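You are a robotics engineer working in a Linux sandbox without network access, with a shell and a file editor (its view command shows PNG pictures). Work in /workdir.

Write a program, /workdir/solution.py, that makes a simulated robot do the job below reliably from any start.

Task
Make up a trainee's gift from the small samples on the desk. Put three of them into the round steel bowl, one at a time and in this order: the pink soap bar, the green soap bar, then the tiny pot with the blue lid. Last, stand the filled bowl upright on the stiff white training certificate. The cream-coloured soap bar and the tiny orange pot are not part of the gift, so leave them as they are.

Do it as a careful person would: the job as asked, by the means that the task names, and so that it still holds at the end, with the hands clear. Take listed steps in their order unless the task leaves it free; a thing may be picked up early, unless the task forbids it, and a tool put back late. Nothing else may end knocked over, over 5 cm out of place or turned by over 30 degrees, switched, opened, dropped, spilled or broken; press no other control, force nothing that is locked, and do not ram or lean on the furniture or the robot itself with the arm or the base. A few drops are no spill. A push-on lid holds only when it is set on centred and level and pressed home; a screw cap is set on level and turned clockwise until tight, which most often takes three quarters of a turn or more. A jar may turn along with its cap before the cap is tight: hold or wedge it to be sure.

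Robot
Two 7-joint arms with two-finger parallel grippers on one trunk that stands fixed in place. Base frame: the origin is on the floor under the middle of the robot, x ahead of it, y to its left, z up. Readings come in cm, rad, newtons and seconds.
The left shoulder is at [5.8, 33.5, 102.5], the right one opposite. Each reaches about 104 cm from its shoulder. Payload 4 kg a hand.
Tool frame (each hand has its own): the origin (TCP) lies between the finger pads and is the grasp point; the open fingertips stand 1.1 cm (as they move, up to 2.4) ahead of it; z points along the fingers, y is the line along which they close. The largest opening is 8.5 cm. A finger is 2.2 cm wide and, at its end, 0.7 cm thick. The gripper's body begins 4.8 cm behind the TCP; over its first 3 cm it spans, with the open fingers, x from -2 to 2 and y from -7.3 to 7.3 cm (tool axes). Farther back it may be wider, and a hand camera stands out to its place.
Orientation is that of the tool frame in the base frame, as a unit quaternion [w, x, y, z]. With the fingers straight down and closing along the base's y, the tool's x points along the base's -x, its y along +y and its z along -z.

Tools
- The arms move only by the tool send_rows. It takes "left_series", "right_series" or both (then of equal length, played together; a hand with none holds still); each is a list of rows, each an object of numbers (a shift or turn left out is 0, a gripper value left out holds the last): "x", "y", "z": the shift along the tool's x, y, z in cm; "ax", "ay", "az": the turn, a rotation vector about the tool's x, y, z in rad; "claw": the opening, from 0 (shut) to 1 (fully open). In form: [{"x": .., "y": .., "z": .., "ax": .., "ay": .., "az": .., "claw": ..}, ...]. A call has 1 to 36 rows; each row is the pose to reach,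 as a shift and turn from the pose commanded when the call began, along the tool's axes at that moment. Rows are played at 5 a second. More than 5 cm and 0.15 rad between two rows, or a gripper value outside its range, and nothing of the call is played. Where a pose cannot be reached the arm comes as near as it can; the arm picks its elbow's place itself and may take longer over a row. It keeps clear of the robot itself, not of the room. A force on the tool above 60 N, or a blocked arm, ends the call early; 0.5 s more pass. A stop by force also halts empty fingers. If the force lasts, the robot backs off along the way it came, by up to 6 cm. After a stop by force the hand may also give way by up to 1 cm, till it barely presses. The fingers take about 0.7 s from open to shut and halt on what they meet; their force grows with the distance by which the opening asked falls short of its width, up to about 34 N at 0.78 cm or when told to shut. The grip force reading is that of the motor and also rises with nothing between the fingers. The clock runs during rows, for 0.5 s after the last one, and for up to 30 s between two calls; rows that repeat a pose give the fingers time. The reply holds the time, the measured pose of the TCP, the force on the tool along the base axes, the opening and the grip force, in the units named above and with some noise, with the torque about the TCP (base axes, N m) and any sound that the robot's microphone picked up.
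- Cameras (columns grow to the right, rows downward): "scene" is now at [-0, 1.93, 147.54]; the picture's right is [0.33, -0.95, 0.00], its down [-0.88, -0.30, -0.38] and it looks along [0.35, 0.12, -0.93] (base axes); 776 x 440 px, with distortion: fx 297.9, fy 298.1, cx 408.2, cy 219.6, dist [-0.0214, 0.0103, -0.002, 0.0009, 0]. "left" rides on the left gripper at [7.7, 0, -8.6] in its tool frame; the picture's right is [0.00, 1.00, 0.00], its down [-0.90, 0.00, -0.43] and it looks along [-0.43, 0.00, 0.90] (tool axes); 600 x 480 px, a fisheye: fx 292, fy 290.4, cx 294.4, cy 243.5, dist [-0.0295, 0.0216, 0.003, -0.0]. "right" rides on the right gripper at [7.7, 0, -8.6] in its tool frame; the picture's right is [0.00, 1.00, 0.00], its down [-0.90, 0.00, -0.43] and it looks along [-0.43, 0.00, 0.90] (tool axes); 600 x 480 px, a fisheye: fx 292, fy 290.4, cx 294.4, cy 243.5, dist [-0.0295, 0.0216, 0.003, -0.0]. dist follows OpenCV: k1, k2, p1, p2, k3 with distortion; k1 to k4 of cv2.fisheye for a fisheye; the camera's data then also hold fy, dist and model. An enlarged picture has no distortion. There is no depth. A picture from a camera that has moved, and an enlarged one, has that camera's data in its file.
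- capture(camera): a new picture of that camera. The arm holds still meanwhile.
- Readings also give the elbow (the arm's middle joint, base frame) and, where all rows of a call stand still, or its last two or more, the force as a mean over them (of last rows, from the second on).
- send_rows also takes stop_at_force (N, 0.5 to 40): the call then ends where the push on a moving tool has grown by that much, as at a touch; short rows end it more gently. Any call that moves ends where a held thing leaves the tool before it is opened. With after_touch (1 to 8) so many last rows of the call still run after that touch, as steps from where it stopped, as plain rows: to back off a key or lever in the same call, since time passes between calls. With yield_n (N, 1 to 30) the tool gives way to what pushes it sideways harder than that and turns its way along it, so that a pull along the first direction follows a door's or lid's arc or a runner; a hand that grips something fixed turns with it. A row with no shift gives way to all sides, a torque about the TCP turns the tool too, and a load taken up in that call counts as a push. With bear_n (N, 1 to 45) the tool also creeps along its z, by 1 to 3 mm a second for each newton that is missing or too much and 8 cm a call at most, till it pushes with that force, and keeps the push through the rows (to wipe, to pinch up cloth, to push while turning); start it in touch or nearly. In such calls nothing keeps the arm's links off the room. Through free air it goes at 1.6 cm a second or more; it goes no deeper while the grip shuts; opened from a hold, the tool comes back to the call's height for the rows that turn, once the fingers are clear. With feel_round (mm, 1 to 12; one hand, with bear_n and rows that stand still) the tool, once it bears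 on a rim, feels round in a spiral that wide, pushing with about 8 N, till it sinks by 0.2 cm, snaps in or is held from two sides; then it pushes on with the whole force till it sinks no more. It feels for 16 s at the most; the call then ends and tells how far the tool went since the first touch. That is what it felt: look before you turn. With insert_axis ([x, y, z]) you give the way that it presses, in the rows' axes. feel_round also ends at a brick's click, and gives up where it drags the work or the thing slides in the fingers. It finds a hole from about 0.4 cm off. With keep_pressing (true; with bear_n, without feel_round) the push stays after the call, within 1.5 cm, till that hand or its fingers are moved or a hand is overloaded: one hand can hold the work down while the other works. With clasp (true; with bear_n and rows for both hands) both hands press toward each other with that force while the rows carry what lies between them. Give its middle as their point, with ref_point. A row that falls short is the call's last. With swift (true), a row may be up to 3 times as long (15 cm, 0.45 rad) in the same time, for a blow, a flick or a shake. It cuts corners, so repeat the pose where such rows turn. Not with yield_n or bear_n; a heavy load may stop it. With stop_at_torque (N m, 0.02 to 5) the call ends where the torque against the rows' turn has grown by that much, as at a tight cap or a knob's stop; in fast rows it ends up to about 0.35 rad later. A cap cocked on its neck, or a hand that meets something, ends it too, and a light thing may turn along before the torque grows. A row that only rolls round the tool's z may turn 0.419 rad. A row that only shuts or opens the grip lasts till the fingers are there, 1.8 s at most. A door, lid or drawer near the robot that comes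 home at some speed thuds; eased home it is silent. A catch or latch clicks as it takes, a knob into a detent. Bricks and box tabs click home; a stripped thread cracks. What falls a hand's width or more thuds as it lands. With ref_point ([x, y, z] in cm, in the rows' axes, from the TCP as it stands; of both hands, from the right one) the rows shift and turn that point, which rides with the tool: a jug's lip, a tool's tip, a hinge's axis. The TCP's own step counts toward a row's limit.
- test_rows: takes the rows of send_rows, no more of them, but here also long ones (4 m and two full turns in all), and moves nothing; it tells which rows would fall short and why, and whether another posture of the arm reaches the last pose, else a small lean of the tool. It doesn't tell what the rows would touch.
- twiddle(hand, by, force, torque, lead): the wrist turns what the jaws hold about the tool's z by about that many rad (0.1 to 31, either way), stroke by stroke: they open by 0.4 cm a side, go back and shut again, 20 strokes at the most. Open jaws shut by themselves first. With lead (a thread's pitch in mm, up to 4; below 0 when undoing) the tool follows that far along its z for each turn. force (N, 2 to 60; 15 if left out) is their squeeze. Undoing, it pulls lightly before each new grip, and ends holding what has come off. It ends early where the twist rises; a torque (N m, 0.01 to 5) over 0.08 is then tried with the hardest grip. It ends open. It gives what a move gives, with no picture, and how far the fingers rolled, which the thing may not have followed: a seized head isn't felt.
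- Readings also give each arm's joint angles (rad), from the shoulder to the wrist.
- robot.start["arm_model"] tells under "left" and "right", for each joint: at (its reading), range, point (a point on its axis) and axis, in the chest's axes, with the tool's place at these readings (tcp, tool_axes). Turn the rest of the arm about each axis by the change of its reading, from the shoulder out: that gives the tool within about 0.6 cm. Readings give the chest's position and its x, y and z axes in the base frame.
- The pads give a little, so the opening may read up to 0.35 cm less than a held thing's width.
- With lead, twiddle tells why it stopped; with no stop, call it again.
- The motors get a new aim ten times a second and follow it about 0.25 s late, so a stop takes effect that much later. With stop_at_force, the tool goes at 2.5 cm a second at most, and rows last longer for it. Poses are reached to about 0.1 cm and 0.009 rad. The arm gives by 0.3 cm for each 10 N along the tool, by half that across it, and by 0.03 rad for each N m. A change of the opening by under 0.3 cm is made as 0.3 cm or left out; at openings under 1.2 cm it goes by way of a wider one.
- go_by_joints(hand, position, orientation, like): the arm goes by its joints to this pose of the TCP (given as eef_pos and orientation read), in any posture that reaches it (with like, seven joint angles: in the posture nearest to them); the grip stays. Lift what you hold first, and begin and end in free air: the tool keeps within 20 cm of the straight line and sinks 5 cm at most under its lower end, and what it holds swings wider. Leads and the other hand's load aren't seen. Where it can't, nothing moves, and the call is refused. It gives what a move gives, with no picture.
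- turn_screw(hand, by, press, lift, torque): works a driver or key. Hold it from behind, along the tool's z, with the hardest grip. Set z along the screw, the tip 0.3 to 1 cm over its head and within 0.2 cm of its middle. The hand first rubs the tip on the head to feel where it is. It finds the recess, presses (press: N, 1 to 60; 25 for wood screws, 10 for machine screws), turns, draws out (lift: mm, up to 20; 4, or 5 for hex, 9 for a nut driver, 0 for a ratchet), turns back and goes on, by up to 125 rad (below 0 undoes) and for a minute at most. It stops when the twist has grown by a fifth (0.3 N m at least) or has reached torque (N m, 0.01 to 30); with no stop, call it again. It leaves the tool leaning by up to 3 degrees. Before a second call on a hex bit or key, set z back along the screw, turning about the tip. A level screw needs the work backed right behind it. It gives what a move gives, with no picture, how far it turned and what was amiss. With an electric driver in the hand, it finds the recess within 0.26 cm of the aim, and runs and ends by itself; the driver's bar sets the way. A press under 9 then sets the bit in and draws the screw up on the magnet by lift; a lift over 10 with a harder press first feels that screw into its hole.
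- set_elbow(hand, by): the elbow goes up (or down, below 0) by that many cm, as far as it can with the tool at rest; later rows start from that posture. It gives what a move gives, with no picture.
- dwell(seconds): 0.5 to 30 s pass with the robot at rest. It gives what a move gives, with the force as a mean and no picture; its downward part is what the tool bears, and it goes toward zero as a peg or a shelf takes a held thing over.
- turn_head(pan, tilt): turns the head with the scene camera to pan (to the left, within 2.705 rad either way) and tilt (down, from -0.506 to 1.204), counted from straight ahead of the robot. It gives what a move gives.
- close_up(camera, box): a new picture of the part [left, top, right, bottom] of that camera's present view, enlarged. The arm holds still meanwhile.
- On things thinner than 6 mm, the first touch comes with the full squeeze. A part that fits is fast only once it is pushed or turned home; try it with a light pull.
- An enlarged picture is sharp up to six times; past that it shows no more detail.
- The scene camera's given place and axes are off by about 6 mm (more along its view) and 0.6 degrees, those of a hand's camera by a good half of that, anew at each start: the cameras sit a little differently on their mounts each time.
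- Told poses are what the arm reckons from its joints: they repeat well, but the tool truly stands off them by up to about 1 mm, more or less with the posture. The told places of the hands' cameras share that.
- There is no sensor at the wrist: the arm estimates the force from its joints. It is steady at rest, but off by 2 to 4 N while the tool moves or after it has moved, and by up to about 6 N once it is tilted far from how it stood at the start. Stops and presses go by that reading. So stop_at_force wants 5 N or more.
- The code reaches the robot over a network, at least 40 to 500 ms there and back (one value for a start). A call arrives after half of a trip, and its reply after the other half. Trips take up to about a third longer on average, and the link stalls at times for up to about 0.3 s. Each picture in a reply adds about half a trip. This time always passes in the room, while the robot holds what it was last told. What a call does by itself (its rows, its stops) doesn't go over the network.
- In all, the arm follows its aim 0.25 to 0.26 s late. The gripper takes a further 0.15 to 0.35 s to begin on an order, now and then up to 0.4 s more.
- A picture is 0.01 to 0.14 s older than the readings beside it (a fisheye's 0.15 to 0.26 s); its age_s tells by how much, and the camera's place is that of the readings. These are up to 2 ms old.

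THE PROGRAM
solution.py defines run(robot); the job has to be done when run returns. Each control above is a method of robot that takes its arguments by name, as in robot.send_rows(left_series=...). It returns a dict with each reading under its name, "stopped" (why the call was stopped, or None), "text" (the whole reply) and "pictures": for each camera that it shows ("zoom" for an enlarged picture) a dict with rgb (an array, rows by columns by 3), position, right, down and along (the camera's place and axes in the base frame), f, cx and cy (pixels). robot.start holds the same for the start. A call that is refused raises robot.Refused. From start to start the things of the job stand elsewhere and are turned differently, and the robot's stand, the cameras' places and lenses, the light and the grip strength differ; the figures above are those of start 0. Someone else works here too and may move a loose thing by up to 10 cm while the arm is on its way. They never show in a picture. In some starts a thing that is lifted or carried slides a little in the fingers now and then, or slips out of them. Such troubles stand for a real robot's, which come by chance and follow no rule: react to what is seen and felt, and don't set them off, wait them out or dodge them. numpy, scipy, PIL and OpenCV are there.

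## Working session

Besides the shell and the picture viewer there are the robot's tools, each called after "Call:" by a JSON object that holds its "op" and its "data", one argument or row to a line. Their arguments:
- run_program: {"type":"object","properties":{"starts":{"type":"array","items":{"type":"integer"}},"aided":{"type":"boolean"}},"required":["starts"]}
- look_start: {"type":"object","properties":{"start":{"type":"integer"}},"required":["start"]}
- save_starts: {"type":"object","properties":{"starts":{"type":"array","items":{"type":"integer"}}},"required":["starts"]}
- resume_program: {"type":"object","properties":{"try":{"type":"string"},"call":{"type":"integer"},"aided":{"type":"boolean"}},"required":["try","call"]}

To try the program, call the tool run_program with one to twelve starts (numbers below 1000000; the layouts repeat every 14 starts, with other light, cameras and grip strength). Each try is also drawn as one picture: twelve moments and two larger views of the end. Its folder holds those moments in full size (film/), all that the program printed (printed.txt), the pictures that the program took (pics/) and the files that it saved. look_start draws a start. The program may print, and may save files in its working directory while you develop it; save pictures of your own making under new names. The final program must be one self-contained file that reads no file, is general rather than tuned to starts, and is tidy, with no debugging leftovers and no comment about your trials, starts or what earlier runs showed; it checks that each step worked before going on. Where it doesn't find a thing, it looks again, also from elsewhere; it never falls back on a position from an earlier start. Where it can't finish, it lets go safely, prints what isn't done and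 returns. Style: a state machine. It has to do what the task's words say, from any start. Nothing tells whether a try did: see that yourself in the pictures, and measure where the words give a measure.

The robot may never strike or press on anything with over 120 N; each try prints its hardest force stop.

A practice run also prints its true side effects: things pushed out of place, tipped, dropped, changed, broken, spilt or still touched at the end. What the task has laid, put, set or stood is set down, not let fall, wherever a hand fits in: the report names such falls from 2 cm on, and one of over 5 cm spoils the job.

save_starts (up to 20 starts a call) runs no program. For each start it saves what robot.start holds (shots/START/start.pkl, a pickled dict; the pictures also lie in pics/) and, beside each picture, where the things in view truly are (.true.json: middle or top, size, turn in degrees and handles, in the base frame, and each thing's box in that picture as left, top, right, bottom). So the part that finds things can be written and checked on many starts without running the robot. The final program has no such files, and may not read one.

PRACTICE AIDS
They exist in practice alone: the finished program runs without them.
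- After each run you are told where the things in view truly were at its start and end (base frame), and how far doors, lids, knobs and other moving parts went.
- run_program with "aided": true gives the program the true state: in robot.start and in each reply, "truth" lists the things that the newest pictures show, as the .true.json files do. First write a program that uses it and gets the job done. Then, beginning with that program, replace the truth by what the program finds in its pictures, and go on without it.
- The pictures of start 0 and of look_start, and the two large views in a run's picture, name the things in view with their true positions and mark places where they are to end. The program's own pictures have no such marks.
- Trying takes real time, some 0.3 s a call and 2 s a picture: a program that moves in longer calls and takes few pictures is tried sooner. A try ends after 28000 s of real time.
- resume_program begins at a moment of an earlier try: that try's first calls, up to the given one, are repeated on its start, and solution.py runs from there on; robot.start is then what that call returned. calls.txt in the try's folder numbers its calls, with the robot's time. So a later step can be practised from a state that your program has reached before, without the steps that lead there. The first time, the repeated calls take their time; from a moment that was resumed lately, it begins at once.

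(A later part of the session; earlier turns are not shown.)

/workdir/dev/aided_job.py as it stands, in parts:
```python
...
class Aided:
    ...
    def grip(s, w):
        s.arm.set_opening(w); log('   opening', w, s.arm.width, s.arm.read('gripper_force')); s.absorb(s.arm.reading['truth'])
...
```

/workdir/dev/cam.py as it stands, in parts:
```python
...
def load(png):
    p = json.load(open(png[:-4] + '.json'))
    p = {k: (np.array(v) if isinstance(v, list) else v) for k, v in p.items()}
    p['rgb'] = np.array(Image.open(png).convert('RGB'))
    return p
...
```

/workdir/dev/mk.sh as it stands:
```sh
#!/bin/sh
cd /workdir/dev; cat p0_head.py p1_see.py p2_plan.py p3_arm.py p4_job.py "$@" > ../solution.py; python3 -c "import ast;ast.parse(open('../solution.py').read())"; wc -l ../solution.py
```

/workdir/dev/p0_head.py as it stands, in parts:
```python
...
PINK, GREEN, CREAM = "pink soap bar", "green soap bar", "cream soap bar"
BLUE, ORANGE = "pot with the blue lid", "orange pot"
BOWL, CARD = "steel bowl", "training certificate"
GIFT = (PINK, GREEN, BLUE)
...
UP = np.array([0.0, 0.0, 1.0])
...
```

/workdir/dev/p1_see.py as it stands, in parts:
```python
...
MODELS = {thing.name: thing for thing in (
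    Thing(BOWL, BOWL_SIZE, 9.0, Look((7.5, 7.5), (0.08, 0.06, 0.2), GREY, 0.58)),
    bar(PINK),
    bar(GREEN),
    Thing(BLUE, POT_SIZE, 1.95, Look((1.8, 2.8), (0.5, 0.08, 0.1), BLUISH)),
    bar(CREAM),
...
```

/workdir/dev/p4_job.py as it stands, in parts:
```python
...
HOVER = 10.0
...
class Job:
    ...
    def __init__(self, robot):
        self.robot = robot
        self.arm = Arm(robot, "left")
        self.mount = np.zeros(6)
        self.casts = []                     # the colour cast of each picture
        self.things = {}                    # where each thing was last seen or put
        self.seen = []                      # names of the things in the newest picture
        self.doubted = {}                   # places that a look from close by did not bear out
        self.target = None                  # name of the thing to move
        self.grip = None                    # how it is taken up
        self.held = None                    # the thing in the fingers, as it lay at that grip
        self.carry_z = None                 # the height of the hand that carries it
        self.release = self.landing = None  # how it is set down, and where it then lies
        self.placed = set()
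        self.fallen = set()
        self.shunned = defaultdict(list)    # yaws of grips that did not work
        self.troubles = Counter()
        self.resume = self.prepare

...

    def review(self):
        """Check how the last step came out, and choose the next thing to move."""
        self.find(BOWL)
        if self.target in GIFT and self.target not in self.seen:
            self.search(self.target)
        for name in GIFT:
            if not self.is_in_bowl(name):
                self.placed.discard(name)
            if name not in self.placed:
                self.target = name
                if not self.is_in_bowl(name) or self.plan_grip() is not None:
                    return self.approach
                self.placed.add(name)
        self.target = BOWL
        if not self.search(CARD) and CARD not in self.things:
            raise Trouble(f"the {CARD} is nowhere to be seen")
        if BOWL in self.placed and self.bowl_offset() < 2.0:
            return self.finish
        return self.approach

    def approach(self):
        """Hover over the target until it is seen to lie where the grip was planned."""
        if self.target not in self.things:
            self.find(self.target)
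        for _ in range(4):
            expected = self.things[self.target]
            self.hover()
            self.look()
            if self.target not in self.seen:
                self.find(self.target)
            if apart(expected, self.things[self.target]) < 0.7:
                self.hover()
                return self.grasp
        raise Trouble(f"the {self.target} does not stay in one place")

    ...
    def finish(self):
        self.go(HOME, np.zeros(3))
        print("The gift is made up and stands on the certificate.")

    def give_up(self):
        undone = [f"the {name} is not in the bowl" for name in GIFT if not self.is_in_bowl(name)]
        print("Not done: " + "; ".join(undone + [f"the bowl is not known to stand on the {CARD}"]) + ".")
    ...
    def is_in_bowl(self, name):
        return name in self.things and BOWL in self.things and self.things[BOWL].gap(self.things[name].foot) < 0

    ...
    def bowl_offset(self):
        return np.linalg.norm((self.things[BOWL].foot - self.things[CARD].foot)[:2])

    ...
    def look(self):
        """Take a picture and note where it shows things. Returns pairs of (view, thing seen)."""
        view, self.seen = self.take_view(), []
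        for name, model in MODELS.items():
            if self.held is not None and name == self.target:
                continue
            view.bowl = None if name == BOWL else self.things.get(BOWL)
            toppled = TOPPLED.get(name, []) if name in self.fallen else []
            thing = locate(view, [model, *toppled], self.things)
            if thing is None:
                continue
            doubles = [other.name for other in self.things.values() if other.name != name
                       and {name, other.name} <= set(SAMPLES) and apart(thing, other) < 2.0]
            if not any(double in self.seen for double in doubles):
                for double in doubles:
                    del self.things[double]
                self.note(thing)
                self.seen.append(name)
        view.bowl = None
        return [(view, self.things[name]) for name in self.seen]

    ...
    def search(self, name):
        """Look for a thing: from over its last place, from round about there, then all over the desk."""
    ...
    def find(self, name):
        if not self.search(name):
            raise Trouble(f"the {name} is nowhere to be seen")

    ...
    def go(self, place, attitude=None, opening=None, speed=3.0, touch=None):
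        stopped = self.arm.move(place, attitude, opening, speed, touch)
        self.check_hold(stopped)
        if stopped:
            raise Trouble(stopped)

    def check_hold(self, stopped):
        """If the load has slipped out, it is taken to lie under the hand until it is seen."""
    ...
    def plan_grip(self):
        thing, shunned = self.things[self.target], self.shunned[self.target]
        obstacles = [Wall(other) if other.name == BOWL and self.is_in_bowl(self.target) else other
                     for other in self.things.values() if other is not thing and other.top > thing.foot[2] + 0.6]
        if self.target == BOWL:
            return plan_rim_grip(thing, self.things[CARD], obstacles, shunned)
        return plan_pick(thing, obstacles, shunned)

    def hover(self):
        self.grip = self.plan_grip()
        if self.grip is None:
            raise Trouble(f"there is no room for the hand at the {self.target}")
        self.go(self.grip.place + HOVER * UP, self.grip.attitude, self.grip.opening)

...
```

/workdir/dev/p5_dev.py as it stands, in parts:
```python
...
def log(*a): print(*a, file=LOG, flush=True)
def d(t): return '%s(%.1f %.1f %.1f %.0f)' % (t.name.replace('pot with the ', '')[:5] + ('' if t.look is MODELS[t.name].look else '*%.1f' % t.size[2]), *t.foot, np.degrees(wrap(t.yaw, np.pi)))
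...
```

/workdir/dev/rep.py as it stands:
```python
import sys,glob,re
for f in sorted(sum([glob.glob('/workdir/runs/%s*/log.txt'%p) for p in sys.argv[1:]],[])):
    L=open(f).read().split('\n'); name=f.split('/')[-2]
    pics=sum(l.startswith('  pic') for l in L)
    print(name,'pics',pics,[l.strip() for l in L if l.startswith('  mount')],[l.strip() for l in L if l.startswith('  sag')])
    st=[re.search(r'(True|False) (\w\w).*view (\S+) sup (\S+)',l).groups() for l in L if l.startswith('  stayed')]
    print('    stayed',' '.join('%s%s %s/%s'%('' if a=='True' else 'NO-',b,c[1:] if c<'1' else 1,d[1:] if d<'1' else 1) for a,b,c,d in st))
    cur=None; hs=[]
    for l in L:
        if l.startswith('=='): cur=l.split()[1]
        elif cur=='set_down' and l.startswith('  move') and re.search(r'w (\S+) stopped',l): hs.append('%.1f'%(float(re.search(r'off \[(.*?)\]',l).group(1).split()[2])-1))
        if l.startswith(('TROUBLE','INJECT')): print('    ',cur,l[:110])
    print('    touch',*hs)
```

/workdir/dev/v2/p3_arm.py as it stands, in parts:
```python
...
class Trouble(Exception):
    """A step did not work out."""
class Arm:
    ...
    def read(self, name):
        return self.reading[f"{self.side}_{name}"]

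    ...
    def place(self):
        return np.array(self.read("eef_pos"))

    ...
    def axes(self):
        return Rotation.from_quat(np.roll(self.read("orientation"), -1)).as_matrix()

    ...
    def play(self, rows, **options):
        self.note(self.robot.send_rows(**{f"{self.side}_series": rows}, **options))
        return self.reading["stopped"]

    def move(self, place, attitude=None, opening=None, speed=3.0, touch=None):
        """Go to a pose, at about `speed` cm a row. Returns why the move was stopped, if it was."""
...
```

```bash
cd /workdir/dev; cat > p8_drop.py <<'E'


class Drops(Job):
    """Practice only: lets samples fall near the rim, then goes on as after a slip."""
    def carry_sample(self):
        n = self.target
        if self.left[n] <= 0 or self.is_in_bowl(n) or self.held.look is not MODELS[n].look: return super().carry_sample()
        self.left[n] -= 1; RNG = self.rng
        self.carry_z = self.grip.place[2] + HOVER + 0.5
        self.go([*self.grip.place[:2], self.carry_z], speed=2.0)
        bowl = self.things[BOWL]
        a = RNG.uniform(-2.0, -0.9); u = np.array([np.cos(a), np.sin(a), 0])
        r = 8.8 + (RNG.uniform(-2.5, 3.5) if n != BLUE else RNG.uniform(-4, 2.5))
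        spot = bowl.foot * [1, 1, 0] + r * u + self.carry_z * UP
        att = np.array([RNG.uniform(-1.5, 0.7), RNG.choice([0, 0.1, -0.2, 0.25]), self.grip.attitude[2]])
        self.go(spot + 6 * u, att)
        d_ = self.arm.axes.T @ -u
        rows = [dict(x=float(d_[0] * k), y=float(d_[1] * k), z=float(d_[2] * k)) for k in (2, 4, 6, 8, 8)]
        rows[1]['claw'] = min(1.0, (self.grip.width + 1.0) / 8.5)
        self.arm.play(rows); r_ = self.robot.dwell(seconds=2); r_ = self.robot.capture(camera='left')
        log('INJECT drop', n[:5], 'r %.1f' % r, [(t['centre'], t['tilt']) for t in r_['truth'] if ('soap' if 'soap' in n else 'pot') in t['name'] and t['centre'][1] < 40])
        self.check_hold("left the tool")

def run(robot):
    job = Drops(robot); job.left = {PINK: 1, GREEN: 1, BLUE: 2}
    job.rng = np.random.default_rng(int(abs(robot.start['left_eef_pos'][0]) * 100 + robot.start['pictures']['left']['rgb'].sum()))
    try: job.run()
    finally:
        log('END', *[d(t) for t in job.things.values()]); pickle.dump(SHOTS, open('shots.pkl', 'wb'))
E
sed -i 's/print(.    .,cur,l\[:110\])/print("    ",cur,l[:150].replace("TROUBLE ",""))/' rep.py; ./mk.sh p5_dev.py p8_drop.py
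```

```text
1171 ../solution.py
```

Call:
{"op": "run_program", "data": {
  "starts": [32,33,34,35],
  "aided": true
}}

```text
start 32: the program ran to its end; ended at 317 s after 144 calls; force stops 0; side effects: none; picture: runs/017_start32/film.png
truly, at the start (base frame, cm): unstamped soap bar middle [52.9, -7.4, 76.2], turned -179.0 degrees; steel wash bowl middle [50.8, 25.0, 78.8], turned -98.0 degrees; unstamped soap bar middle [73.0, 4.0, 76.2], turned 90.0 degrees; sample pot middle [73.0, 14.0, 76.4], turned 90.0 degrees; certificate holder middle [38.0, 0.8, 75.2], turned -95.0 degrees; toner box lid middle [34.2, -29.7, 87.2], turned to 4.6 degrees (shut 0.0, open 130.0); toner box middle [33.8, -29.8, 80.6], turned 92.0 degrees; new toner cartridge middle [33.8, -29.8, 79.4], turned 92.0 degrees; green folder middle [41.2, 49.5, 75.5], its own corners [[48.9, 36.2, 75.3], [49.8, 62.2, 75.5], [33.4, 62.8, 75.5], [32.5, 36.8, 75.4]], 100% lying open; unstamped soap bar middle [62.0, 44.0, 76.2], turned 90.0 degrees; red board folder middle [41.6, 54.5, 75.2], turned 87.0 degrees; wrapping paper offcut middle [65.0, -21.2, 75.0], its own corners [[79.1, -31.1, 75.0], [80.8, -14.1, 75.0], [50.9, -11.3, 75.0], [49.3, -28.2, 75.0]], 100% lying open; large white wrapping sheet middle [67.2, 25.5, 75.0], its own corners [[81.6, -13.0, 75.0], [88.6, 60.6, 75.0], [52.8, 64.1, 75.1], [45.7, -9.6, 75.0]], 100% lying open
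truly, at the end (base frame, cm): unstamped soap bar middle [37.2, 4.5, 77.6], turned -175.0 degrees; steel wash bowl middle [37.7, 0.8, 79.3], turned -103.0 degrees; unstamped soap bar middle [39.1, -2.4, 77.6], turned 97.0 degrees; sample pot middle [43.4, 0.4, 77.8], turned -161.0 degrees; certificate holder middle [38.0, 0.6, 75.2], turned -95.0 degrees; toner box lid middle [34.2, -29.7, 87.2], turned to 4.6 degrees (shut 0.0, open 130.0); large white wrapping sheet middle [67.2, 25.5, 75.0], its own corners [[81.6, -13.0, 75.0], [88.6, 60.6, 75.0], [52.8, 64.1, 75.1], [45.7, -9.6, 75.0]], 100% lying open; toner box middle [33.8, -29.8, 80.6], turned 92.0 degrees; new toner cartridge middle [33.8, -29.8, 79.4], turned 92.0 degrees; sample pot middle [76.0, 26.0, 76.4], turned 90.0 degrees; unstamped soap bar middle [62.0, 44.0, 76.2], turned 90.0 degrees
truly, parts that move: toner box lid turns from 0 (shut) to 130 (open) degrees: 4.6 at the start, 4.6 to 4.6 on the way, 4.6 at the end
carry_sample: the pink soap bar has slipped out of the fingers
carry_sample: the green soap bar has slipped out of the fingers
carry_sample: the pot with the blue lid has slipped out of the fingers
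carry_sample: the pot with the blue lid has slipped out of the fingers
The gift is made up and stands on the certificate.

start 33: the program ran to its end; ended at 318 s after 145 calls; force stops 0; side effects: sample pot was dropped, not set down; sample pot was let fall 8 cm into its place; picture: runs/017_start33/film.png
truly, at the start (base frame, cm): unstamped soap bar middle [69.2, -1.8, 76.2], turned 145.0 degrees; steel wash bowl middle [60.0, 30.0, 78.8], turned 90.0 degrees; unstamped soap bar middle [73.0, 9.0, 76.2], turned 90.0 degrees; sample pot middle [73.0, 19.0, 76.4], turned 90.0 degrees; certificate holder middle [33.9, 10.8, 75.2], turned -105.0 degrees; toner box lid middle [34.2, -24.8, 87.2], turned to 4.6 degrees (shut 0.0, open 130.0); unstamped soap bar middle [62.0, 49.0, 76.2], turned 90.0 degrees; toner box middle [33.8, -24.8, 80.6], turned 92.0 degrees; large white wrapping sheet middle [67.2, 30.5, 75.0], its own corners [[81.6, -8.1, 75.0], [88.7, 65.6, 75.0], [52.8, 69.1, 75.1], [45.7, -4.6, 75.0]], 100% lying open; new toner cartridge middle [33.8, -24.8, 79.4], turned 92.0 degrees; green folder middle [41.2, 54.5, 75.5], its own corners [[48.9, 41.2, 75.3], [49.8, 67.2, 75.5], [33.5, 67.8, 75.5], [32.6, 41.8, 75.4]], 100% lying open; wrapping paper offcut middle [65.0, -16.2, 75.0], its own corners [[79.1, -26.1, 75.0], [80.7, -9.2, 75.0], [50.9, -6.3, 75.0], [49.3, -23.2, 75.0]], 100% lying open; red board folder middle [41.6, 59.5, 75.2], turned 87.0 degrees; sample pot middle [76.0, 31.0, 76.4], turned 90.0 degrees
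truly, at the end (base frame, cm): unstamped soap bar middle [37.1, 12.9, 77.6], turned 116.0 degrees; steel wash bowl middle [33.7, 10.9, 79.3], turned 89.0 degrees; unstamped soap bar middle [31.1, 12.6, 77.6], turned -61.0 degrees; sample pot middle [34.1, 5.8, 77.8], turned 58.0 degrees; certificate holder middle [33.9, 10.7, 75.2], turned -106.0 degrees; toner box lid middle [34.2, -24.8, 87.2], turned to 4.6 degrees (shut 0.0, open 130.0); large white wrapping sheet middle [67.2, 30.5, 75.0], its own corners [[81.6, -8.1, 75.0], [88.7, 65.6, 75.0], [52.8, 69.1, 75.1], [45.7, -4.6, 75.0]], 100% lying open; toner box middle [33.8, -24.8, 80.6], turned 92.0 degrees; sample pot middle [76.0, 31.0, 76.4], turned 90.0 degrees; new toner cartridge middle [33.8, -24.8, 79.4], turned 92.0 degrees
truly, parts that move: toner box lid turns from 0 (shut) to 130 (open) degrees: 4.6 at the start, 4.6 to 4.6 on the way, 4.6 at the end
carry_sample: the pink soap bar has slipped out of the fingers
carry_sample: the green soap bar has slipped out of the fingers
carry_sample: the pot with the blue lid has slipped out of the fingers
carry_sample: the pot with the blue lid has slipped out of the fingers
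The gift is made up and stands on the certificate.

start 34: the program ran to its end; ended at 421 s after 169 calls; force stops 0; side effects: none; picture: runs/017_start34/film.png
truly, at the start (base frame, cm): unstamped soap bar middle [63.0, -5.8, 76.2], turned -150.0 degrees; steel wash bowl middle [55.0, 25.0, 78.8], turned 90.0 degrees; unstamped soap bar middle [68.0, 4.0, 76.2], turned 90.0 degrees; sample pot middle [68.0, 14.0, 76.4], turned 90.0 degrees; certificate holder middle [29.9, 10.3, 75.3], turned -69.0 degrees; toner box lid middle [29.2, -29.8, 87.2], turned to 4.6 degrees (shut 0.0, open 130.0); wrapping paper offcut middle [60.0, -21.2, 75.0], its own corners [[74.1, -31.1, 75.0], [75.8, -14.1, 75.0], [45.9, -11.3, 75.0], [44.3, -28.2, 75.0]], 100% lying open; toner box middle [28.8, -29.8, 80.6], turned 92.0 degrees; large white wrapping sheet middle [62.2, 25.5, 75.0], its own corners [[76.6, -13.0, 75.0], [83.6, 60.6, 75.0], [47.8, 64.1, 75.1], [40.7, -9.6, 75.0]], 100% lying open; new toner cartridge middle [28.8, -29.8, 79.4], turned 92.0 degrees; unstamped soap bar middle [57.0, 44.0, 76.2], turned 90.0 degrees; green folder middle [36.2, 49.5, 75.5], its own corners [[43.9, 36.2, 75.3], [44.8, 62.2, 75.5], [28.4, 62.8, 75.5], [27.5, 36.8, 75.4]], 100% lying open
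truly, at the end (base frame, cm): unstamped soap bar middle [31.3, 13.7, 79.0], turned 154.0 degrees; steel wash bowl middle [29.6, 9.7, 79.3], turned 86.0 degrees; unstamped soap bar middle [25.8, 9.7, 77.6], turned 65.0 degrees; sample pot middle [32.2, 5.7, 77.8], turned 15.0 degrees; certificate holder middle [30.0, 10.2, 75.3], turned -69.0 degrees; toner box lid middle [29.2, -29.8, 87.2], turned to 4.6 degrees (shut 0.0, open 130.0); large white wrapping sheet middle [62.2, 25.5, 75.0], its own corners [[76.6, -13.0, 75.0], [83.6, 60.6, 75.0], [47.8, 64.1, 75.1], [40.8, -9.6, 75.0]], 100% lying open; sample pot middle [71.0, 26.0, 76.4], turned 90.0 degrees; toner box middle [28.8, -29.8, 80.6], turned 92.0 degrees; new toner cartridge middle [28.8, -29.8, 79.4], turned 92.0 degrees; unstamped soap bar middle [57.0, 44.0, 76.2], turned 90.0 degrees
truly, parts that move: toner box lid turns from 0 (shut) to 130 (open) degrees: 4.6 at the start, 4.6 to 4.6 on the way, 4.6 at the end
carry_sample: the pink soap bar has slipped out of the fingers
carry_sample: the green soap bar has slipped out of the fingers
carry_sample: the pot with the blue lid has slipped out of the fingers
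carry_sample: the pot with the blue lid has slipped out of the fingers
The gift is made up and stands on the certificate.

start 35: the program ran to its end; ended at 257 s after 105 calls; force stops 0; side effects: sample pot was dropped, not set down; sample pot was let fall 7 cm into its place; picture: runs/017_start35/film.png
truly, at the start (base frame, cm): unstamped soap bar middle [64.8, -6.7, 76.2], turned 83.0 degrees; steel wash bowl middle [55.0, 25.0, 78.8], turned 90.0 degrees; unstamped soap bar middle [68.0, 4.0, 76.2], turned 90.0 degrees; sample pot middle [68.0, 14.0, 76.4], turned 90.0 degrees; certificate holder middle [30.7, 1.1, 75.3], turned 98.0 degrees; toner box lid middle [29.2, -29.8, 87.2], turned to 4.6 degrees (shut 0.0, open 130.0); toner box middle [28.8, -29.8, 80.6], turned 92.0 degrees; wrapping paper offcut middle [60.0, -21.2, 75.0], its own corners [[74.1, -31.1, 75.0], [75.8, -14.1, 75.0], [45.9, -11.3, 75.0], [44.3, -28.2, 75.0]], 100% lying open; new toner cartridge middle [28.8, -29.8, 79.4], turned 92.0 degrees; large white wrapping sheet middle [62.2, 25.5, 75.0], its own corners [[76.6, -13.0, 75.0], [83.6, 60.6, 75.0], [47.8, 64.1, 75.1], [40.7, -9.6, 75.0]], 100% lying open; unstamped soap bar middle [57.0, 44.0, 76.2], turned 90.0 degrees; green folder middle [36.2, 49.5, 75.5], its own corners [[43.9, 36.2, 75.3], [44.8, 62.2, 75.5], [28.4, 62.8, 75.5], [27.5, 36.8, 75.4]], 100% lying open
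truly, at the end (base frame, cm): unstamped soap bar middle [34.7, 0.3, 77.6], turned -100.0 degrees; steel wash bowl middle [30.9, 1.0, 79.3], turned 89.0 degrees; unstamped soap bar middle [27.3, 0.2, 77.6], turned 169.0 degrees; sample pot middle [37.1, -1.8, 80.7], turned -122.0 degrees; certificate holder middle [30.8, 1.0, 75.3], turned 98.0 degrees; toner box lid middle [29.2, -29.8, 87.2], turned to 4.6 degrees (shut 0.0, open 130.0); large white wrapping sheet middle [62.2, 25.5, 75.0], its own corners [[76.6, -13.0, 75.0], [83.6, 60.6, 75.0], [47.8, 64.1, 75.1], [40.7, -9.6, 75.0]], 100% lying open; sample pot middle [71.0, 26.0, 76.4], turned 90.0 degrees; toner box middle [28.8, -29.8, 80.6], turned 92.0 degrees; new toner cartridge middle [28.8, -29.8, 79.4], turned 92.0 degrees; unstamped soap bar middle [57.0, 44.0, 76.2], turned 90.0 degrees
truly, parts that move: toner box lid turns from 0 (shut) to 130 (open) degrees: 4.6 at the start, 4.6 to 4.6 on the way, 4.6 at the end
carry_sample: the pink soap bar has slipped out of the fingers
carry_sample: the green soap bar has slipped out of the fingers
carry_sample: the pot with the blue lid has slipped out of the fingers
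The gift is made up and stands on the certificate.
```

```bash
cd /workdir/dev; python3 rep.py 017; for s in 33 35; do echo; tac ../runs/017_start$s/log.txt | sed '/INJECT/q' | tac | sed -n '1,/== grasp/p' | grep -v "  move" | cut -c1-190; done; python3 - <<'E'
import pickle,numpy as np,cv2
from PIL import Image
T=[]
for s in (33,34,35):
    S=pickle.load(open('../runs/017_start%d/shots.pkl'%s,'rb')); T.append(cv2.resize(S[-2]['pic']['rgb'][40:340,150:450],None,fx=1.6,fy=1.6))
Image.fromarray(np.hstack(T)).save('/tmp/odd.png')
E
```

```text
017_start32 pics 38 ['mount [-0.03  0.07  0.72] [0.22 0.09 0.06]'] ['sag 0.94']
    stayed pi 1/.97 pi 1/1 st .55/1 gr 1/1 gr 1/1 st .52/1 po 1/1 po 1/1 po .39/1 st .26/1 st .39/1
     grasp INJECT drop pink  r 8.0 [([54.1, 10.6, 76.2], 180), ([73.0, 4.0, 76.2], 0)]
     grasp INJECT drop green r 11.1 [([50.1, 28.8, 77.1], 180), ([56.5, 13.2, 76.2], 0)]
     grasp INJECT drop pot w r 11.0 [([49.7, 12.7, 76.4], 0), ([76.0, 26.0, 76.4], 0)]
     grasp INJECT drop pot w r 9.6 [([52.0, 14.5, 76.4], 0), ([76.0, 26.0, 76.4], 0)]
    touch -0.5 0.1 0.2 0.1
017_start33 pics 39 ['mount [-0.1   0.31 -0.17] [-0.27  0.06  0.09]'] ['sag 1.08']
    stayed pi .95/1 pi .98/.95 st .52/1 gr .80/1 gr .72/1 st .59/1 po 1/1 po .44/1 po 1/1 st .29/1 st .46/.68
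     grasp INJECT drop pink  r 10.7 [([64.0, 17.9, 76.2], 0), ([73.0, 9.0, 76.2], 0)]
     grasp INJECT drop green r 11.5 [([63.3, 32.0, 77.1], 0), ([62.4, 17.4, 76.2], 0)]
     grasp INJECT drop pot w r 9.9 [([62.9, 19.6, 76.4], 0), ([76.0, 31.0, 76.4], 0)]
     grasp INJECT drop pot w r 6.2 [([58.5, 24.8, 77.3], 180), ([76.0, 31.0, 76.4], 0)]
    touch 0.1 0.1 0.0 0.0
017_start34 pics 51 ['mount [0.16 0.04 0.12] [0.26 0.01 0.16]'] ['sag 1.26']
    stayed pi 1/1 pi .71/1 st .72/.99 gr 1/1 gr 1/1 st .50/.94 po 1/1 po .64/1 po 1/.94 st .41/.97 st .50/.73
     grasp INJECT drop pink  r 8.1 [([53.0, 15.1, 77.6], 90), ([68.0, 4.0, 76.2], 0)]
     grasp INJECT drop green r 10.1 [([56.5, 29.4, 78.5], 90), ([55.0, 12.3, 76.2], 0)]
     grasp INJECT drop pot w r 8.8 [([52.6, 13.8, 76.4], 0), ([71.0, 26.0, 76.4], 0)]
     grasp INJECT drop pot w r 7.8 [([56.8, 6.9, 76.4], 180), ([71.0, 26.0, 76.4], 0)]
    touch 0.0 0.0 0.0 0.1
017_start35 pics 27 ['mount [-0.21  0.19  0.53] [-0.22  0.01 -0.23]'] ['sag 0.98']
    stayed pi 1/1 pi 1/.96 st .52/1 gr 1/1 gr 1/1 st .69/1 po 1/1 st .42/1
     grasp INJECT drop pink  r 8.2 [([54.9, 7.5, 76.2], 180), ([68.0, 4.0, 76.2], 0)]
     grasp INJECT drop green r 8.8 [([58.8, 24.4, 77.1], 180), ([58.8, 6.2, 76.2], 180)]
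     grasp INJECT drop pot w r 6.0 [([61.4, 22.3, 80.2], 83), ([71.0, 26.0, 76.4], 0)]
    touch 0.0 0.0 0.0

INJECT drop pot w r 6.2 [([58.5, 24.8, 77.3], 180), ([76.0, 31.0, 76.4], 0)]
== recover pot with the blue lid t=234
  opening 7.1 7.16
== review pot with the blue lid t=243
  pic 28
  seen steel(60.0 30.3 75.0 0) pink (63.3 32.3 75.8 -63) green(57.1 31.8 75.8 -63) blue *2.8(58.5 25.0 75.8 0) cream(61.9 49.0 75.0 90) train(34.0 11.1 75.0 74)
== approach pot with the blue lid t=245
  pic 29
  seen green(57.3 31.6 75.8 -62) blue *2.8(58.4 24.8 75.8 0) train(34.1 10.9 75.0 74)
== grasp pot with the blue lid t=253

INJECT drop pot w r 6.0 [([61.4, 22.3, 80.2], 83), ([71.0, 26.0, 76.4], 0)]
== recover pot with the blue lid t=199
  opening 7.1 7.15
== review pot with the blue lid t=208
  pic 20
  seen steel(55.2 25.0 75.0 0) pink (58.9 24.4 75.8 79) green(51.7 24.2 75.8 -10) blue *3.9(61.3 22.3 75.8 64) cream(57.1 43.9 75.0 -90) train(30.9 1.1 75.0 -82)
  pic 21
  seen pink (59.0 24.5 75.8 81) train(30.9 1.1 75.0 -82)
== approach steel bowl t=214
  pic 22
  seen steel(55.1 25.0 75.0 0) pink (58.7 24.3 75.8 73) green(51.7 24.1 75.8 -10) blue *3.9(60.6 20.8 75.8 66) cream(57.1 43.9 75.0 90) orang(71.0 25.9 75.0 0)
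== grasp steel bowl t=223
```

View /tmp/odd.png

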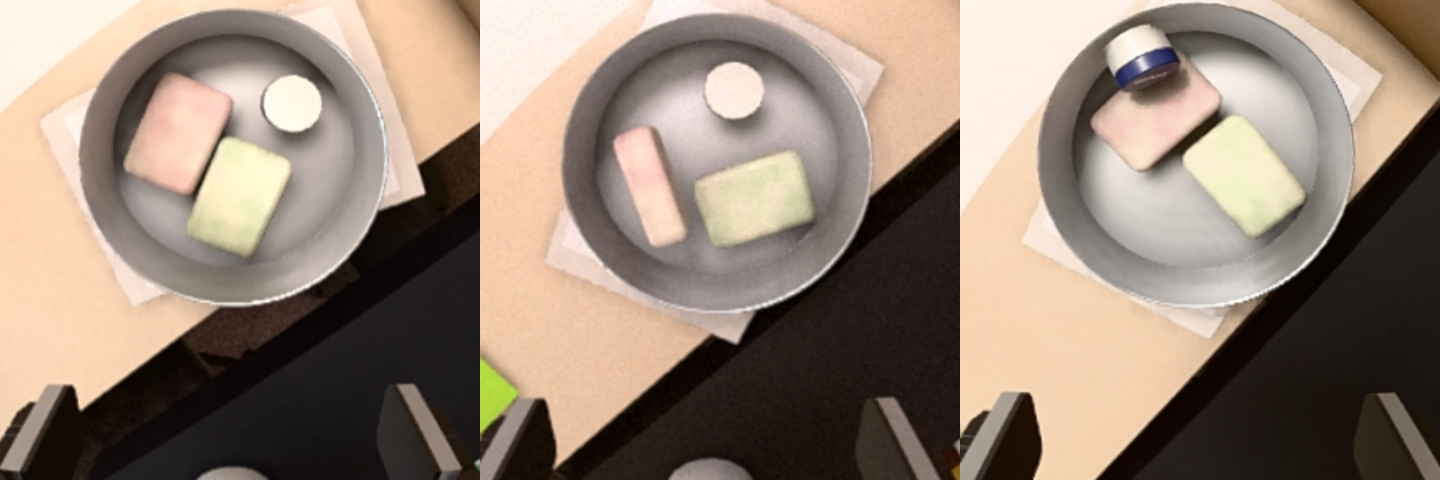

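```bash
cd /workdir/dev; python3 - <<'E'
s=open('p4_job.py').read()
old=s[s.index("    def review(self):"):s.index("    def approach(self):")]
new='''    def review(self):
        """Check how the last step came out, and choose the next thing to move."""
        self.find(BOWL)
        if self.target in GIFT and self.target not in self.seen and not self.search(self.target):
            self.unseen.add(self.target)
        for name in GIFT:
            if not self.is_in_bowl(name):
                self.placed.discard(name)
            if name not in self.placed:
                self.target = name
                if not self.is_in_bowl(name) or self.can_set_anew():
                    return self.approach
                self.placed.add(name)
        self.target = BOWL
        if not self.search(CARD):
            if CARD not in self.things:
                raise Trouble(f"the {CARD} is nowhere to be seen")
            self.unseen.add(CARD)
        if BOWL in self.placed and self.bowl_offset() < 2.0:
            return self.finish
        return self.approach

'''
s=s.replace(old,new)
s=s.replace('''        print("The gift is made up and stands on the certificate.")
''','''        print("The gift is made up and stands on the certificate.")
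        for name in sorted(self.unseen):
            print(f"Not confirmed: the {name} could not be seen at its place.")
''')
s=s.replace('''    def hover(self):''','''    def can_set_anew(self):
        """Whether a sample that has slipped into the bowl can be taken up and set down properly."""
        return self.target in self.seen and self.troubles[self.target] <= 2 and self.plan_grip() is not None

    def hover(self):''')
s=s.replace('''                self.seen.append(name)
''','''                self.seen.append(name)
                self.unseen.discard(name)
''')
s=s.replace('''        self.doubted = {} ''','''        self.unseen = set()                 # names of those that a search did not find again
        self.doubted = {} ''')
open('p4_job.py','w').write(s)
E
./mk.sh p5_dev.py
```

```text
1152 ../solution.py
```

Call:
{"op": "run_program", "data": {
  "starts": [40,41,42,43,44,45,46,47]
}}

```text
start 40: the program ran to its end; ended at 172 s after 75 calls; force stops 0; side effects: none; picture: runs/018_start40/film.png
truly, at the start (base frame, cm): unstamped soap bar middle [54.6, -6.2, 76.2], turned -91.0 degrees; steel wash bowl middle [51.3, 16.0, 78.8], turned 92.0 degrees; unstamped soap bar middle [68.0, 4.0, 76.2], turned 90.0 degrees; sample pot middle [68.0, 14.0, 76.4], turned 90.0 degrees; certificate holder middle [30.2, 0.4, 75.2], turned 88.0 degrees; toner box lid middle [29.2, -29.8, 87.2], turned to 4.6 degrees (shut 0.0, open 130.0); wrapping paper offcut middle [60.0, -21.2, 75.0], its own corners [[74.1, -31.1, 75.0], [75.8, -14.1, 75.0], [45.9, -11.3, 75.0], [44.3, -28.2, 75.0]], 100% lying open; toner box middle [28.8, -29.8, 80.6], turned 92.0 degrees; new toner cartridge middle [28.8, -29.8, 79.4], turned 92.0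 degrees; large white wrapping sheet middle [62.2, 25.5, 75.0], its own corners [[76.6, -13.0, 75.0], [83.6, 60.6, 75.0], [47.8, 64.1, 75.1], [40.7, -9.6, 75.0]], 100% lying open
truly, at the end (base frame, cm): unstamped soap bar middle [33.4, 1.1, 77.6], turned -87.0 degrees; steel wash bowl middle [29.9, 0.8, 79.3], turned 88.0 degrees; unstamped soap bar middle [26.3, -0.5, 77.6], turned -177.0 degrees; sample pot middle [28.4, 6.8, 77.8], turned -161.0 degrees; certificate holder middle [30.1, 0.2, 75.2], turned 88.0 degrees; toner box lid middle [29.2, -29.8, 87.2], turned to 4.6 degrees (shut 0.0, open 130.0); large white wrapping sheet middle [62.2, 25.5, 75.0], its own corners [[76.6, -13.0, 75.0], [83.6, 60.6, 75.0], [47.8, 64.1, 75.1], [40.7, -9.6, 75.0]], 100% lying open; sample pot middle [71.0, 26.0, 76.4], turned 90.0 degrees; toner box middle [28.8, -29.8, 80.6], turned 92.0 degrees; new toner cartridge middle [28.8, -29.8, 79.4], turned 92.0 degrees; unstamped soap bar middle [57.0, 44.0, 76.2], turned 90.0 degrees
truly, parts that move: toner box lid turns from 0 (shut) to 130 (open) degrees: 4.6 at the start, 4.6 to 4.6 on the way, 4.6 at the end
The gift is made up and stands on the certificate.

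start 41: the program ran to its end; ended at 190 s after 76 calls; force stops 0; side effects: none; picture: runs/018_start41/film.png
truly, at the start (base frame, cm): unstamped soap bar middle [62.0, -0.9, 76.2], turned 9.0 degrees; steel wash bowl middle [56.3, 23.4, 78.8], turned -173.0 degrees; unstamped soap bar middle [73.0, 4.0, 76.2], turned 90.0 degrees; sample pot middle [73.0, 14.0, 76.4], turned 90.0 degrees; certificate holder middle [31.4, 6.8, 75.2], turned -94.0 degrees; toner box lid middle [34.2, -29.7, 87.2], turned to 4.6 degrees (shut 0.0, open 130.0); toner box middle [33.8, -29.8, 80.6], turned 92.0 degrees; new toner cartridge middle [33.8, -29.8, 79.4], turned 92.0 degrees; green folder middle [41.2, 49.5, 75.5], its own corners [[48.9, 36.2, 75.3], [49.8, 62.2, 75.5], [33.4, 62.8, 75.5], [32.5, 36.8, 75.4]], 100% lying open; unstamped soap bar middle [62.0, 44.0, 76.2], turned 90.0 degrees; red board folder middle [41.6, 54.5, 75.2], turned 87.0 degrees; wrapping paper offcut middle [65.0, -21.2, 75.0], its own corners [[79.1, -31.1, 75.0], [80.8, -14.1, 75.0], [50.9, -11.3, 75.0], [49.3, -28.2, 75.0]], 100% lying open; large white wrapping sheet middle [67.2, 25.5, 75.0], its own corners [[81.6, -13.0, 75.0], [88.6, 60.6, 75.0], [52.8, 64.1, 75.1], [45.7, -9.6, 75.0]], 100% lying open
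truly, at the end (base frame, cm): unstamped soap bar middle [31.8, 3.2, 77.6], turned 8.0 degrees; steel wash bowl middle [31.4, 7.0, 79.3], turned -174.0 degrees; unstamped soap bar middle [29.8, 10.3, 77.6], turned -82.0 degrees; sample pot middle [36.6, 8.8, 77.8], turned 123.0 degrees; certificate holder middle [31.4, 6.8, 75.2], turned -94.0 degrees; toner box lid middle [34.2, -29.7, 87.2], turned to 4.6 degrees (shut 0.0, open 130.0); large white wrapping sheet middle [67.2, 25.5, 75.0], its own corners [[81.6, -13.0, 75.0], [88.6, 60.6, 75.0], [52.8, 64.1, 75.1], [45.7, -9.6, 75.0]], 100% lying open; toner box middle [33.8, -29.8, 80.6], turned 92.0 degrees; sample pot middle [76.0, 26.0, 76.4], turned 90.0 degrees; new toner cartridge middle [33.8, -29.8, 79.4], turned 92.0 degrees; unstamped soap bar middle [62.0, 44.0, 76.2], turned 90.0 degrees
truly, parts that move: toner box lid turns from 0 (shut) to 130 (open) degrees: 4.6 at the start, 4.6 to 4.6 on the way, 4.6 at the end
The gift is made up and stands on the certificate.

start 42: the program ran to its end; ended at 203 s after 76 calls; force stops 0; side effects: none; picture: runs/018_start42/film.png
truly, at the start (base frame, cm): unstamped soap bar middle [60.0, -6.0, 76.2], turned 90.0 degrees; steel wash bowl middle [55.0, 25.0, 78.8], turned 90.0 degrees; unstamped soap bar middle [68.0, 4.0, 76.2], turned 90.0 degrees; sample pot middle [68.0, 14.0, 76.4], turned 90.0 degrees; certificate holder middle [30.8, 3.9, 75.2], turned 91.0 degrees; toner box lid middle [29.2, -29.8, 87.2], turned to 4.6 degrees (shut 0.0, open 130.0); large white wrapping sheet middle [62.2, 25.5, 75.0], its own corners [[76.6, -13.1, 75.0], [83.7, 60.6, 75.0], [47.8, 64.1, 75.1], [40.7, -9.6, 75.0]], 100%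 lying open; unstamped soap bar middle [57.0, 44.0, 76.2], turned 90.0 degrees; sample pot middle [71.0, 26.0, 76.4], turned 90.0 degrees; wrapping paper offcut middle [60.0, -21.2, 75.0], its own corners [[74.1, -31.1, 75.0], [75.7, -14.2, 75.0], [45.9, -11.3, 75.0], [44.3, -28.2, 75.0]], 100% lying open; green folder middle [36.2, 49.5, 75.5], its own corners [[43.9, 36.2, 75.3], [44.8, 62.2, 75.5], [28.5, 62.8, 75.5], [27.6, 36.8, 75.4]], 100% lying open; toner box middle [28.8, -29.8, 80.6], turned 92.0 degrees; new toner cartridge middle [28.8, -29.8, 79.4], turned 92.0 degrees; red board folder middle [36.6, 54.5, 75.2], turned 87.0 degrees
truly, at the end (base frame, cm): unstamped soap bar middle [35.3, 3.3, 77.6], turned 83.0 degrees; steel wash bowl middle [31.5, 3.7, 79.3], turned 93.0 degrees; unstamped soap bar middle [28.0, 2.6, 77.6], turned 172.0 degrees; sample pot middle [30.4, 8.9, 77.8], turned -152.0 degrees; certificate holder middle [30.7, 3.7, 75.2], turned 91.0 degrees; toner box lid middle [29.2, -29.8, 87.2], turned to 4.6 degrees (shut 0.0, open 130.0); large white wrapping sheet middle [62.2, 25.5, 75.0], its own corners [[76.6, -13.0, 75.0], [83.7, 60.6, 75.0], [47.8, 64.0, 75.1], [40.7, -9.6, 75.0]], 100% lying open; sample pot middle [71.0, 26.0, 76.4], turned 90.0 degrees; toner box middle [28.8, -29.8, 80.6], turned 92.0 degrees; new toner cartridge middle [28.8, -29.8, 79.4], turned 92.0 degrees; unstamped soap bar middle [57.0, 44.0, 76.2], turned 90.0 degrees
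truly, parts that move: toner box lid turns from 0 (shut) to 130 (open) degrees: 4.6 at the start, 4.6 to 4.6 on the way, 4.6 at the end
The gift is made up and stands on the certificate.

start 43: the program ran to its end; ended at 165 s after 75 calls; force stops 0; side effects: none; picture: runs/018_start43/film.png
truly, at the start (base frame, cm): unstamped soap bar middle [61.7, 1.9, 76.2], turned 19.0 degrees; steel wash bowl middle [60.0, 25.0, 78.8], turned 90.0 degrees; unstamped soap bar middle [73.0, 4.0, 76.2], turned 90.0 degrees; sample pot middle [73.0, 14.0, 76.4], turned 90.0 degrees; certificate holder middle [35.7, 16.2, 75.3], turned 166.0 degrees; toner box lid middle [34.2, -29.7, 87.2], turned to 4.6 degrees (shut 0.0, open 130.0); green folder middle [41.2, 49.5, 75.5], its own corners [[48.9, 36.2, 75.3], [49.8, 62.2, 75.5], [33.4, 62.8, 75.5], [32.5, 36.8, 75.4]], 100% lying open; red board folder middle [41.6, 54.5, 75.2], turned 87.0 degrees; unstamped soap bar middle [62.0, 44.0, 76.2], turned 90.0 degrees; toner box middle [33.8, -29.8, 80.6], turned 92.0 degrees; new toner cartridge middle [33.8, -29.8, 79.4], turned 92.0 degrees; large white wrapping sheet middle [67.2, 25.5, 75.0], its own corners [[81.6, -13.0, 75.0], [88.6, 60.6, 75.0], [52.8, 64.1, 75.1], [45.7, -9.6, 75.0]], 100% lying open
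truly, at the end (base frame, cm): unstamped soap bar middle [34.0, 18.9, 77.6], turned 35.0 degrees; steel wash bowl middle [36.2, 15.8, 79.3], turned 94.0 degrees; unstamped soap bar middle [37.1, 12.2, 77.6], turned 125.0 degrees; sample pot middle [41.4, 17.3, 77.8], turned 120.0 degrees; certificate holder middle [35.7, 16.1, 75.3], turned 166.0 degrees; toner box lid middle [34.2, -29.7, 87.2], turned to 4.6 degrees (shut 0.0, open 130.0); large white wrapping sheet middle [67.2, 25.5, 75.0], its own corners [[81.6, -13.0, 75.0], [88.6, 60.6, 75.0], [52.8, 64.1, 75.1], [45.7, -9.6, 75.0]], 100% lying open; toner box middle [33.8, -29.8, 80.6], turned 92.0 degrees; sample pot middle [76.0, 26.0, 76.4], turned 90.0 degrees; new toner cartridge middle [33.8, -29.8, 79.4], turned 92.0 degrees; unstamped soap bar middle [62.0, 44.0, 76.2], turned 90.0 degrees
truly, parts that move: toner box lid turns from 0 (shut) to 130 (open) degrees: 4.6 at the start, 4.6 to 4.6 on the way, 4.6 at the end
The gift is made up and stands on the certificate.

start 44: the program ran to its end; ended at 162 s after 76 calls; force stops 0; side effects: none; picture: runs/018_start44/film.png
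truly, at the start (base frame, cm): unstamped soap bar middle [56.6, 6.3, 76.2], turned 129.0 degrees; steel wash bowl middle [52.4, 28.1, 78.8], turned 86.0 degrees; unstamped soap bar middle [68.0, 9.0, 76.2], turned 90.0 degrees; sample pot middle [68.0, 19.0, 76.4], turned 90.0 degrees; certificate holder middle [32.8, 22.5, 75.2], turned -94.0 degrees; unstamped soap bar middle [57.0, 49.0, 76.2], turned 90.0 degrees; green folder middle [36.2, 54.5, 75.5], its own corners [[43.9, 41.2, 75.3], [44.8, 67.2, 75.5], [28.5, 67.8, 75.5], [27.6, 41.8, 75.4]], 100% lying open; toner box lid middle [29.2, -24.8, 87.2], turned to 4.6 degrees (shut 0.0, open 130.0); red board folder middle [36.6, 59.5, 75.2], turned 87.0 degrees; toner box middle [28.8, -24.8, 80.6], turned 92.0 degrees; large white wrapping sheet middle [62.2, 30.5, 75.0], its own corners [[76.6, -8.1, 75.0], [83.7, 65.6, 75.0], [47.8, 69.1, 75.1], [40.7, -4.6, 75.0]], 100% lying open; new toner cartridge middle [28.8, -24.8, 79.4], turned 92.0 degrees; sample pot middle [71.0, 31.0, 76.4], turned 90.0 degrees
truly, at the end (base frame, cm): unstamped soap bar middle [35.2, 25.0, 77.6], turned 131.0 degrees; steel wash bowl middle [32.4, 22.6, 79.3], turned 83.0 degrees; unstamped soap bar middle [29.0, 21.9, 77.6], turned -139.0 degrees; sample pot middle [34.4, 17.8, 77.8], turned 22.0 degrees; certificate holder middle [32.8, 22.4, 75.2], turned -94.0 degrees; toner box lid middle [29.2, -24.8, 87.2], turned to 4.6 degrees (shut 0.0, open 130.0); large white wrapping sheet middle [62.2, 30.5, 75.0], its own corners [[76.6, -8.1, 75.0], [83.7, 65.6, 75.0], [47.8, 69.1, 75.1], [40.7, -4.6, 75.0]], 100% lying open; sample pot middle [71.0, 31.0, 76.4], turned 90.0 degrees; toner box middle [28.8, -24.8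, 80.6], turned 92.0 degrees; new toner cartridge middle [28.8, -24.8, 79.4], turned 92.0 degrees
truly, parts that move: toner box lid turns from 0 (shut) to 130 (open) degrees: 4.6 at the start, 4.6 to 4.6 on the way, 4.6 at the end
The gift is made up and stands on the certificate.

start 45: the program ran to its end; ended at 200 s after 91 calls; force stops 0; side effects: none; picture: runs/018_start45/film.png
truly, at the start (base frame, cm): unstamped soap bar middle [61.9, -1.7, 76.2], turned 178.0 degrees; steel wash bowl middle [60.0, 30.0, 78.8], turned 90.0 degrees; unstamped soap bar middle [73.0, 9.0, 76.2], turned 90.0 degrees; sample pot middle [73.0, 19.0, 76.4], turned 90.0 degrees; certificate holder middle [37.3, 16.4, 75.3], turned -81.0 degrees; toner box lid middle [34.2, -24.7, 87.2], turned to 4.6 degrees (shut 0.0, open 130.0); toner box middle [33.8, -24.8, 80.6], turned 92.0 degrees; green folder middle [41.2, 54.5, 75.5], its own corners [[48.9, 41.2, 75.3], [49.8, 67.2, 75.5], [33.4, 67.8, 75.5], [32.5, 41.8, 75.4]], 100% lying open; new toner cartridge middle [33.8, -24.8, 79.4], turned 92.0 degrees; unstamped soap bar middle [62.0, 49.0, 76.2], turned 90.0 degrees; red board folder middle [41.6, 59.5, 75.2], turned 87.0 degrees
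truly, at the end (base frame, cm): unstamped soap bar middle [36.4, 17.9, 77.6], turned -139.0 degrees; steel wash bowl middle [38.0, 16.2, 79.3], turned 96.0 degrees; unstamped soap bar middle [35.1, 16.7, 80.0], turned 60.0 degrees; sample pot middle [41.4, 13.5, 77.8], turned 66.0 degrees; certificate holder middle [37.2, 16.2, 75.3], turned -81.0 degrees; toner box lid middle [34.2, -24.7, 87.2], turned to 4.6 degrees (shut 0.0, open 130.0); large white wrapping sheet middle [67.2, 30.5, 75.0], its own corners [[81.6, -8.0, 75.0], [88.6, 65.6, 75.0], [52.8, 69.1, 75.1], [45.7, -4.6, 75.0]], 100% lying open; toner box middle [33.8, -24.8, 80.6], turned 92.0 degrees; sample pot middle [76.0, 31.0, 76.4], turned 90.0 degrees; new toner cartridge middle [33.8, -24.8, 79.4], turned 92.0 degrees
truly, parts that move: toner box lid turns from 0 (shut) to 130 (open) degrees: 4.6 at the start, 4.6 to 4.6 on the way, 4.6 at the end
carry_sample: the pink soap bar has slipped out of the fingers
The gift is made up and stands on the certificate.

start 46: the program ran to its end; ended at 180 s after 75 calls; force stops 0; side effects: none; picture: runs/018_start46/film.png
truly, at the start (base frame, cm): unstamped soap bar middle [52.9, -7.4, 76.2], turned -179.0 degrees; steel wash bowl middle [50.8, 25.0, 78.8], turned -98.0 degrees; unstamped soap bar middle [73.0, 4.0, 76.2], turned 90.0 degrees; sample pot middle [73.0, 14.0, 76.4], turned 90.0 degrees; certificate holder middle [38.0, 0.8, 75.2], turned -95.0 degrees; toner box lid middle [34.2, -29.8, 87.2], turned to 4.6 degrees (shut 0.0, open 130.0); toner box middle [33.8, -29.8, 80.6], turned 92.0 degrees; new toner cartridge middle [33.8, -29.8, 79.4], turned 92.0 degrees; wrapping paper offcut middle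 [65.0, -21.2, 75.0], its own corners [[79.1, -31.1, 75.0], [80.7, -14.2, 75.0], [50.9, -11.3, 75.0], [49.3, -28.2, 75.0]], 100% lying open; green folder middle [41.2, 49.5, 75.5], its own corners [[48.9, 36.2, 75.3], [49.8, 62.2, 75.5], [33.5, 62.8, 75.5], [32.6, 36.8, 75.4]], 100% lying open; unstamped soap bar middle [62.0, 44.0, 76.2], turned 90.0 degrees; large white wrapping sheet middle [67.2, 25.5, 75.0], its own corners [[81.6, -13.1, 75.0], [88.7, 60.6, 75.0], [52.8, 64.1, 75.1], [45.7, -9.6, 75.0]], 100% lying open; red board folder middle [41.6, 54.5, 75.2], turned 87.0 degrees
truly, at the end (base frame, cm): unstamped soap bar middle [37.4, 4.4, 77.6], turned -175.0 degrees; steel wash bowl middle [37.6, 0.8, 79.3], turned -102.0 degrees; unstamped soap bar middle [37.0, -2.8, 77.6], turned 94.0 degrees; sample pot middle [42.6, -1.7, 77.8], turned 90.0 degrees; certificate holder middle [38.0, 0.7, 75.2], turned -95.0 degrees; toner box lid middle [34.2, -29.8, 87.2], turned to 4.6 degrees (shut 0.0, open 130.0); large white wrapping sheet middle [67.2, 25.5, 75.0], its own corners [[81.6, -13.1, 75.0], [88.7, 60.6, 75.0], [52.8, 64.0, 75.1], [45.7, -9.6, 75.0]], 100% lying open; toner box middle [33.8, -29.8, 80.6], turned 92.0 degrees; new toner cartridge middle [33.8, -29.8, 79.4], turned 92.0 degrees; sample pot middle [76.0, 26.0, 76.4], turned 90.0 degrees; unstamped soap bar middle [62.0, 44.0, 76.2], turned 90.0 degrees
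truly, parts that move: toner box lid turns from 0 (shut) to 130 (open) degrees: 4.6 at the start, 4.6 to 4.6 on the way, 4.6 at the end
The gift is made up and stands on the certificate.

start 47: the program ran to its end; ended at 188 s after 75 calls; force stops 0; side effects: none; picture: runs/018_start47/film.png
truly, at the start (base frame, cm): unstamped soap bar middle [69.2, -1.8, 76.2], turned 145.0 degrees; steel wash bowl middle [60.0, 30.0, 78.8], turned 90.0 degrees; unstamped soap bar middle [73.0, 9.0, 76.2], turned 90.0 degrees; sample pot middle [73.0, 19.0, 76.4], turned 90.0 degrees; certificate holder middle [33.9, 10.8, 75.2], turned -105.0 degrees; toner box lid middle [34.2, -24.8, 87.2], turned to 4.6 degrees (shut 0.0, open 130.0); toner box middle [33.8, -24.8, 80.6], turned 92.0 degrees; new toner cartridge middle [33.8, -24.8, 79.4], turned 92.0 degrees; wrapping paper offcut middle [65.0, -16.2, 75.0], its own corners [[79.1, -26.1, 75.0], [80.7, -9.2, 75.0], [50.9, -6.3, 75.0], [49.3, -23.2, 75.0]], 100% lying open
truly, at the end (base frame, cm): unstamped soap bar middle [36.4, 13.1, 77.6], turned 142.0 degrees; steel wash bowl middle [33.6, 10.7, 79.3], turned 86.0 degrees; unstamped soap bar middle [32.4, 7.5, 77.6], turned 52.0 degrees; sample pot middle [36.1, 11.9, 80.2], turned 106.0 degrees; certificate holder middle [34.0, 10.7, 75.2], turned -105.0 degrees; toner box lid middle [34.2, -24.8, 87.2], turned to 4.6 degrees (shut 0.0, open 130.0); large white wrapping sheet middle [67.2, 30.5, 75.0], its own corners [[81.6, -8.1, 75.0], [88.7, 65.6, 75.0], [52.8, 69.1, 75.1], [45.7, -4.6, 75.0]], 100% lying open; toner box middle [33.8, -24.8, 80.6], turned 92.0 degrees; sample pot middle [76.0, 31.0, 76.4], turned 90.0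 degrees; new toner cartridge middle [33.8, -24.8, 79.4], turned 92.0 degrees
truly, parts that move: toner box lid turns from 0 (shut) to 130 (open) degrees: 4.6 at the start, 4.6 to 4.6 on the way, 4.6 at the end
The gift is made up and stands on the certificate.
```

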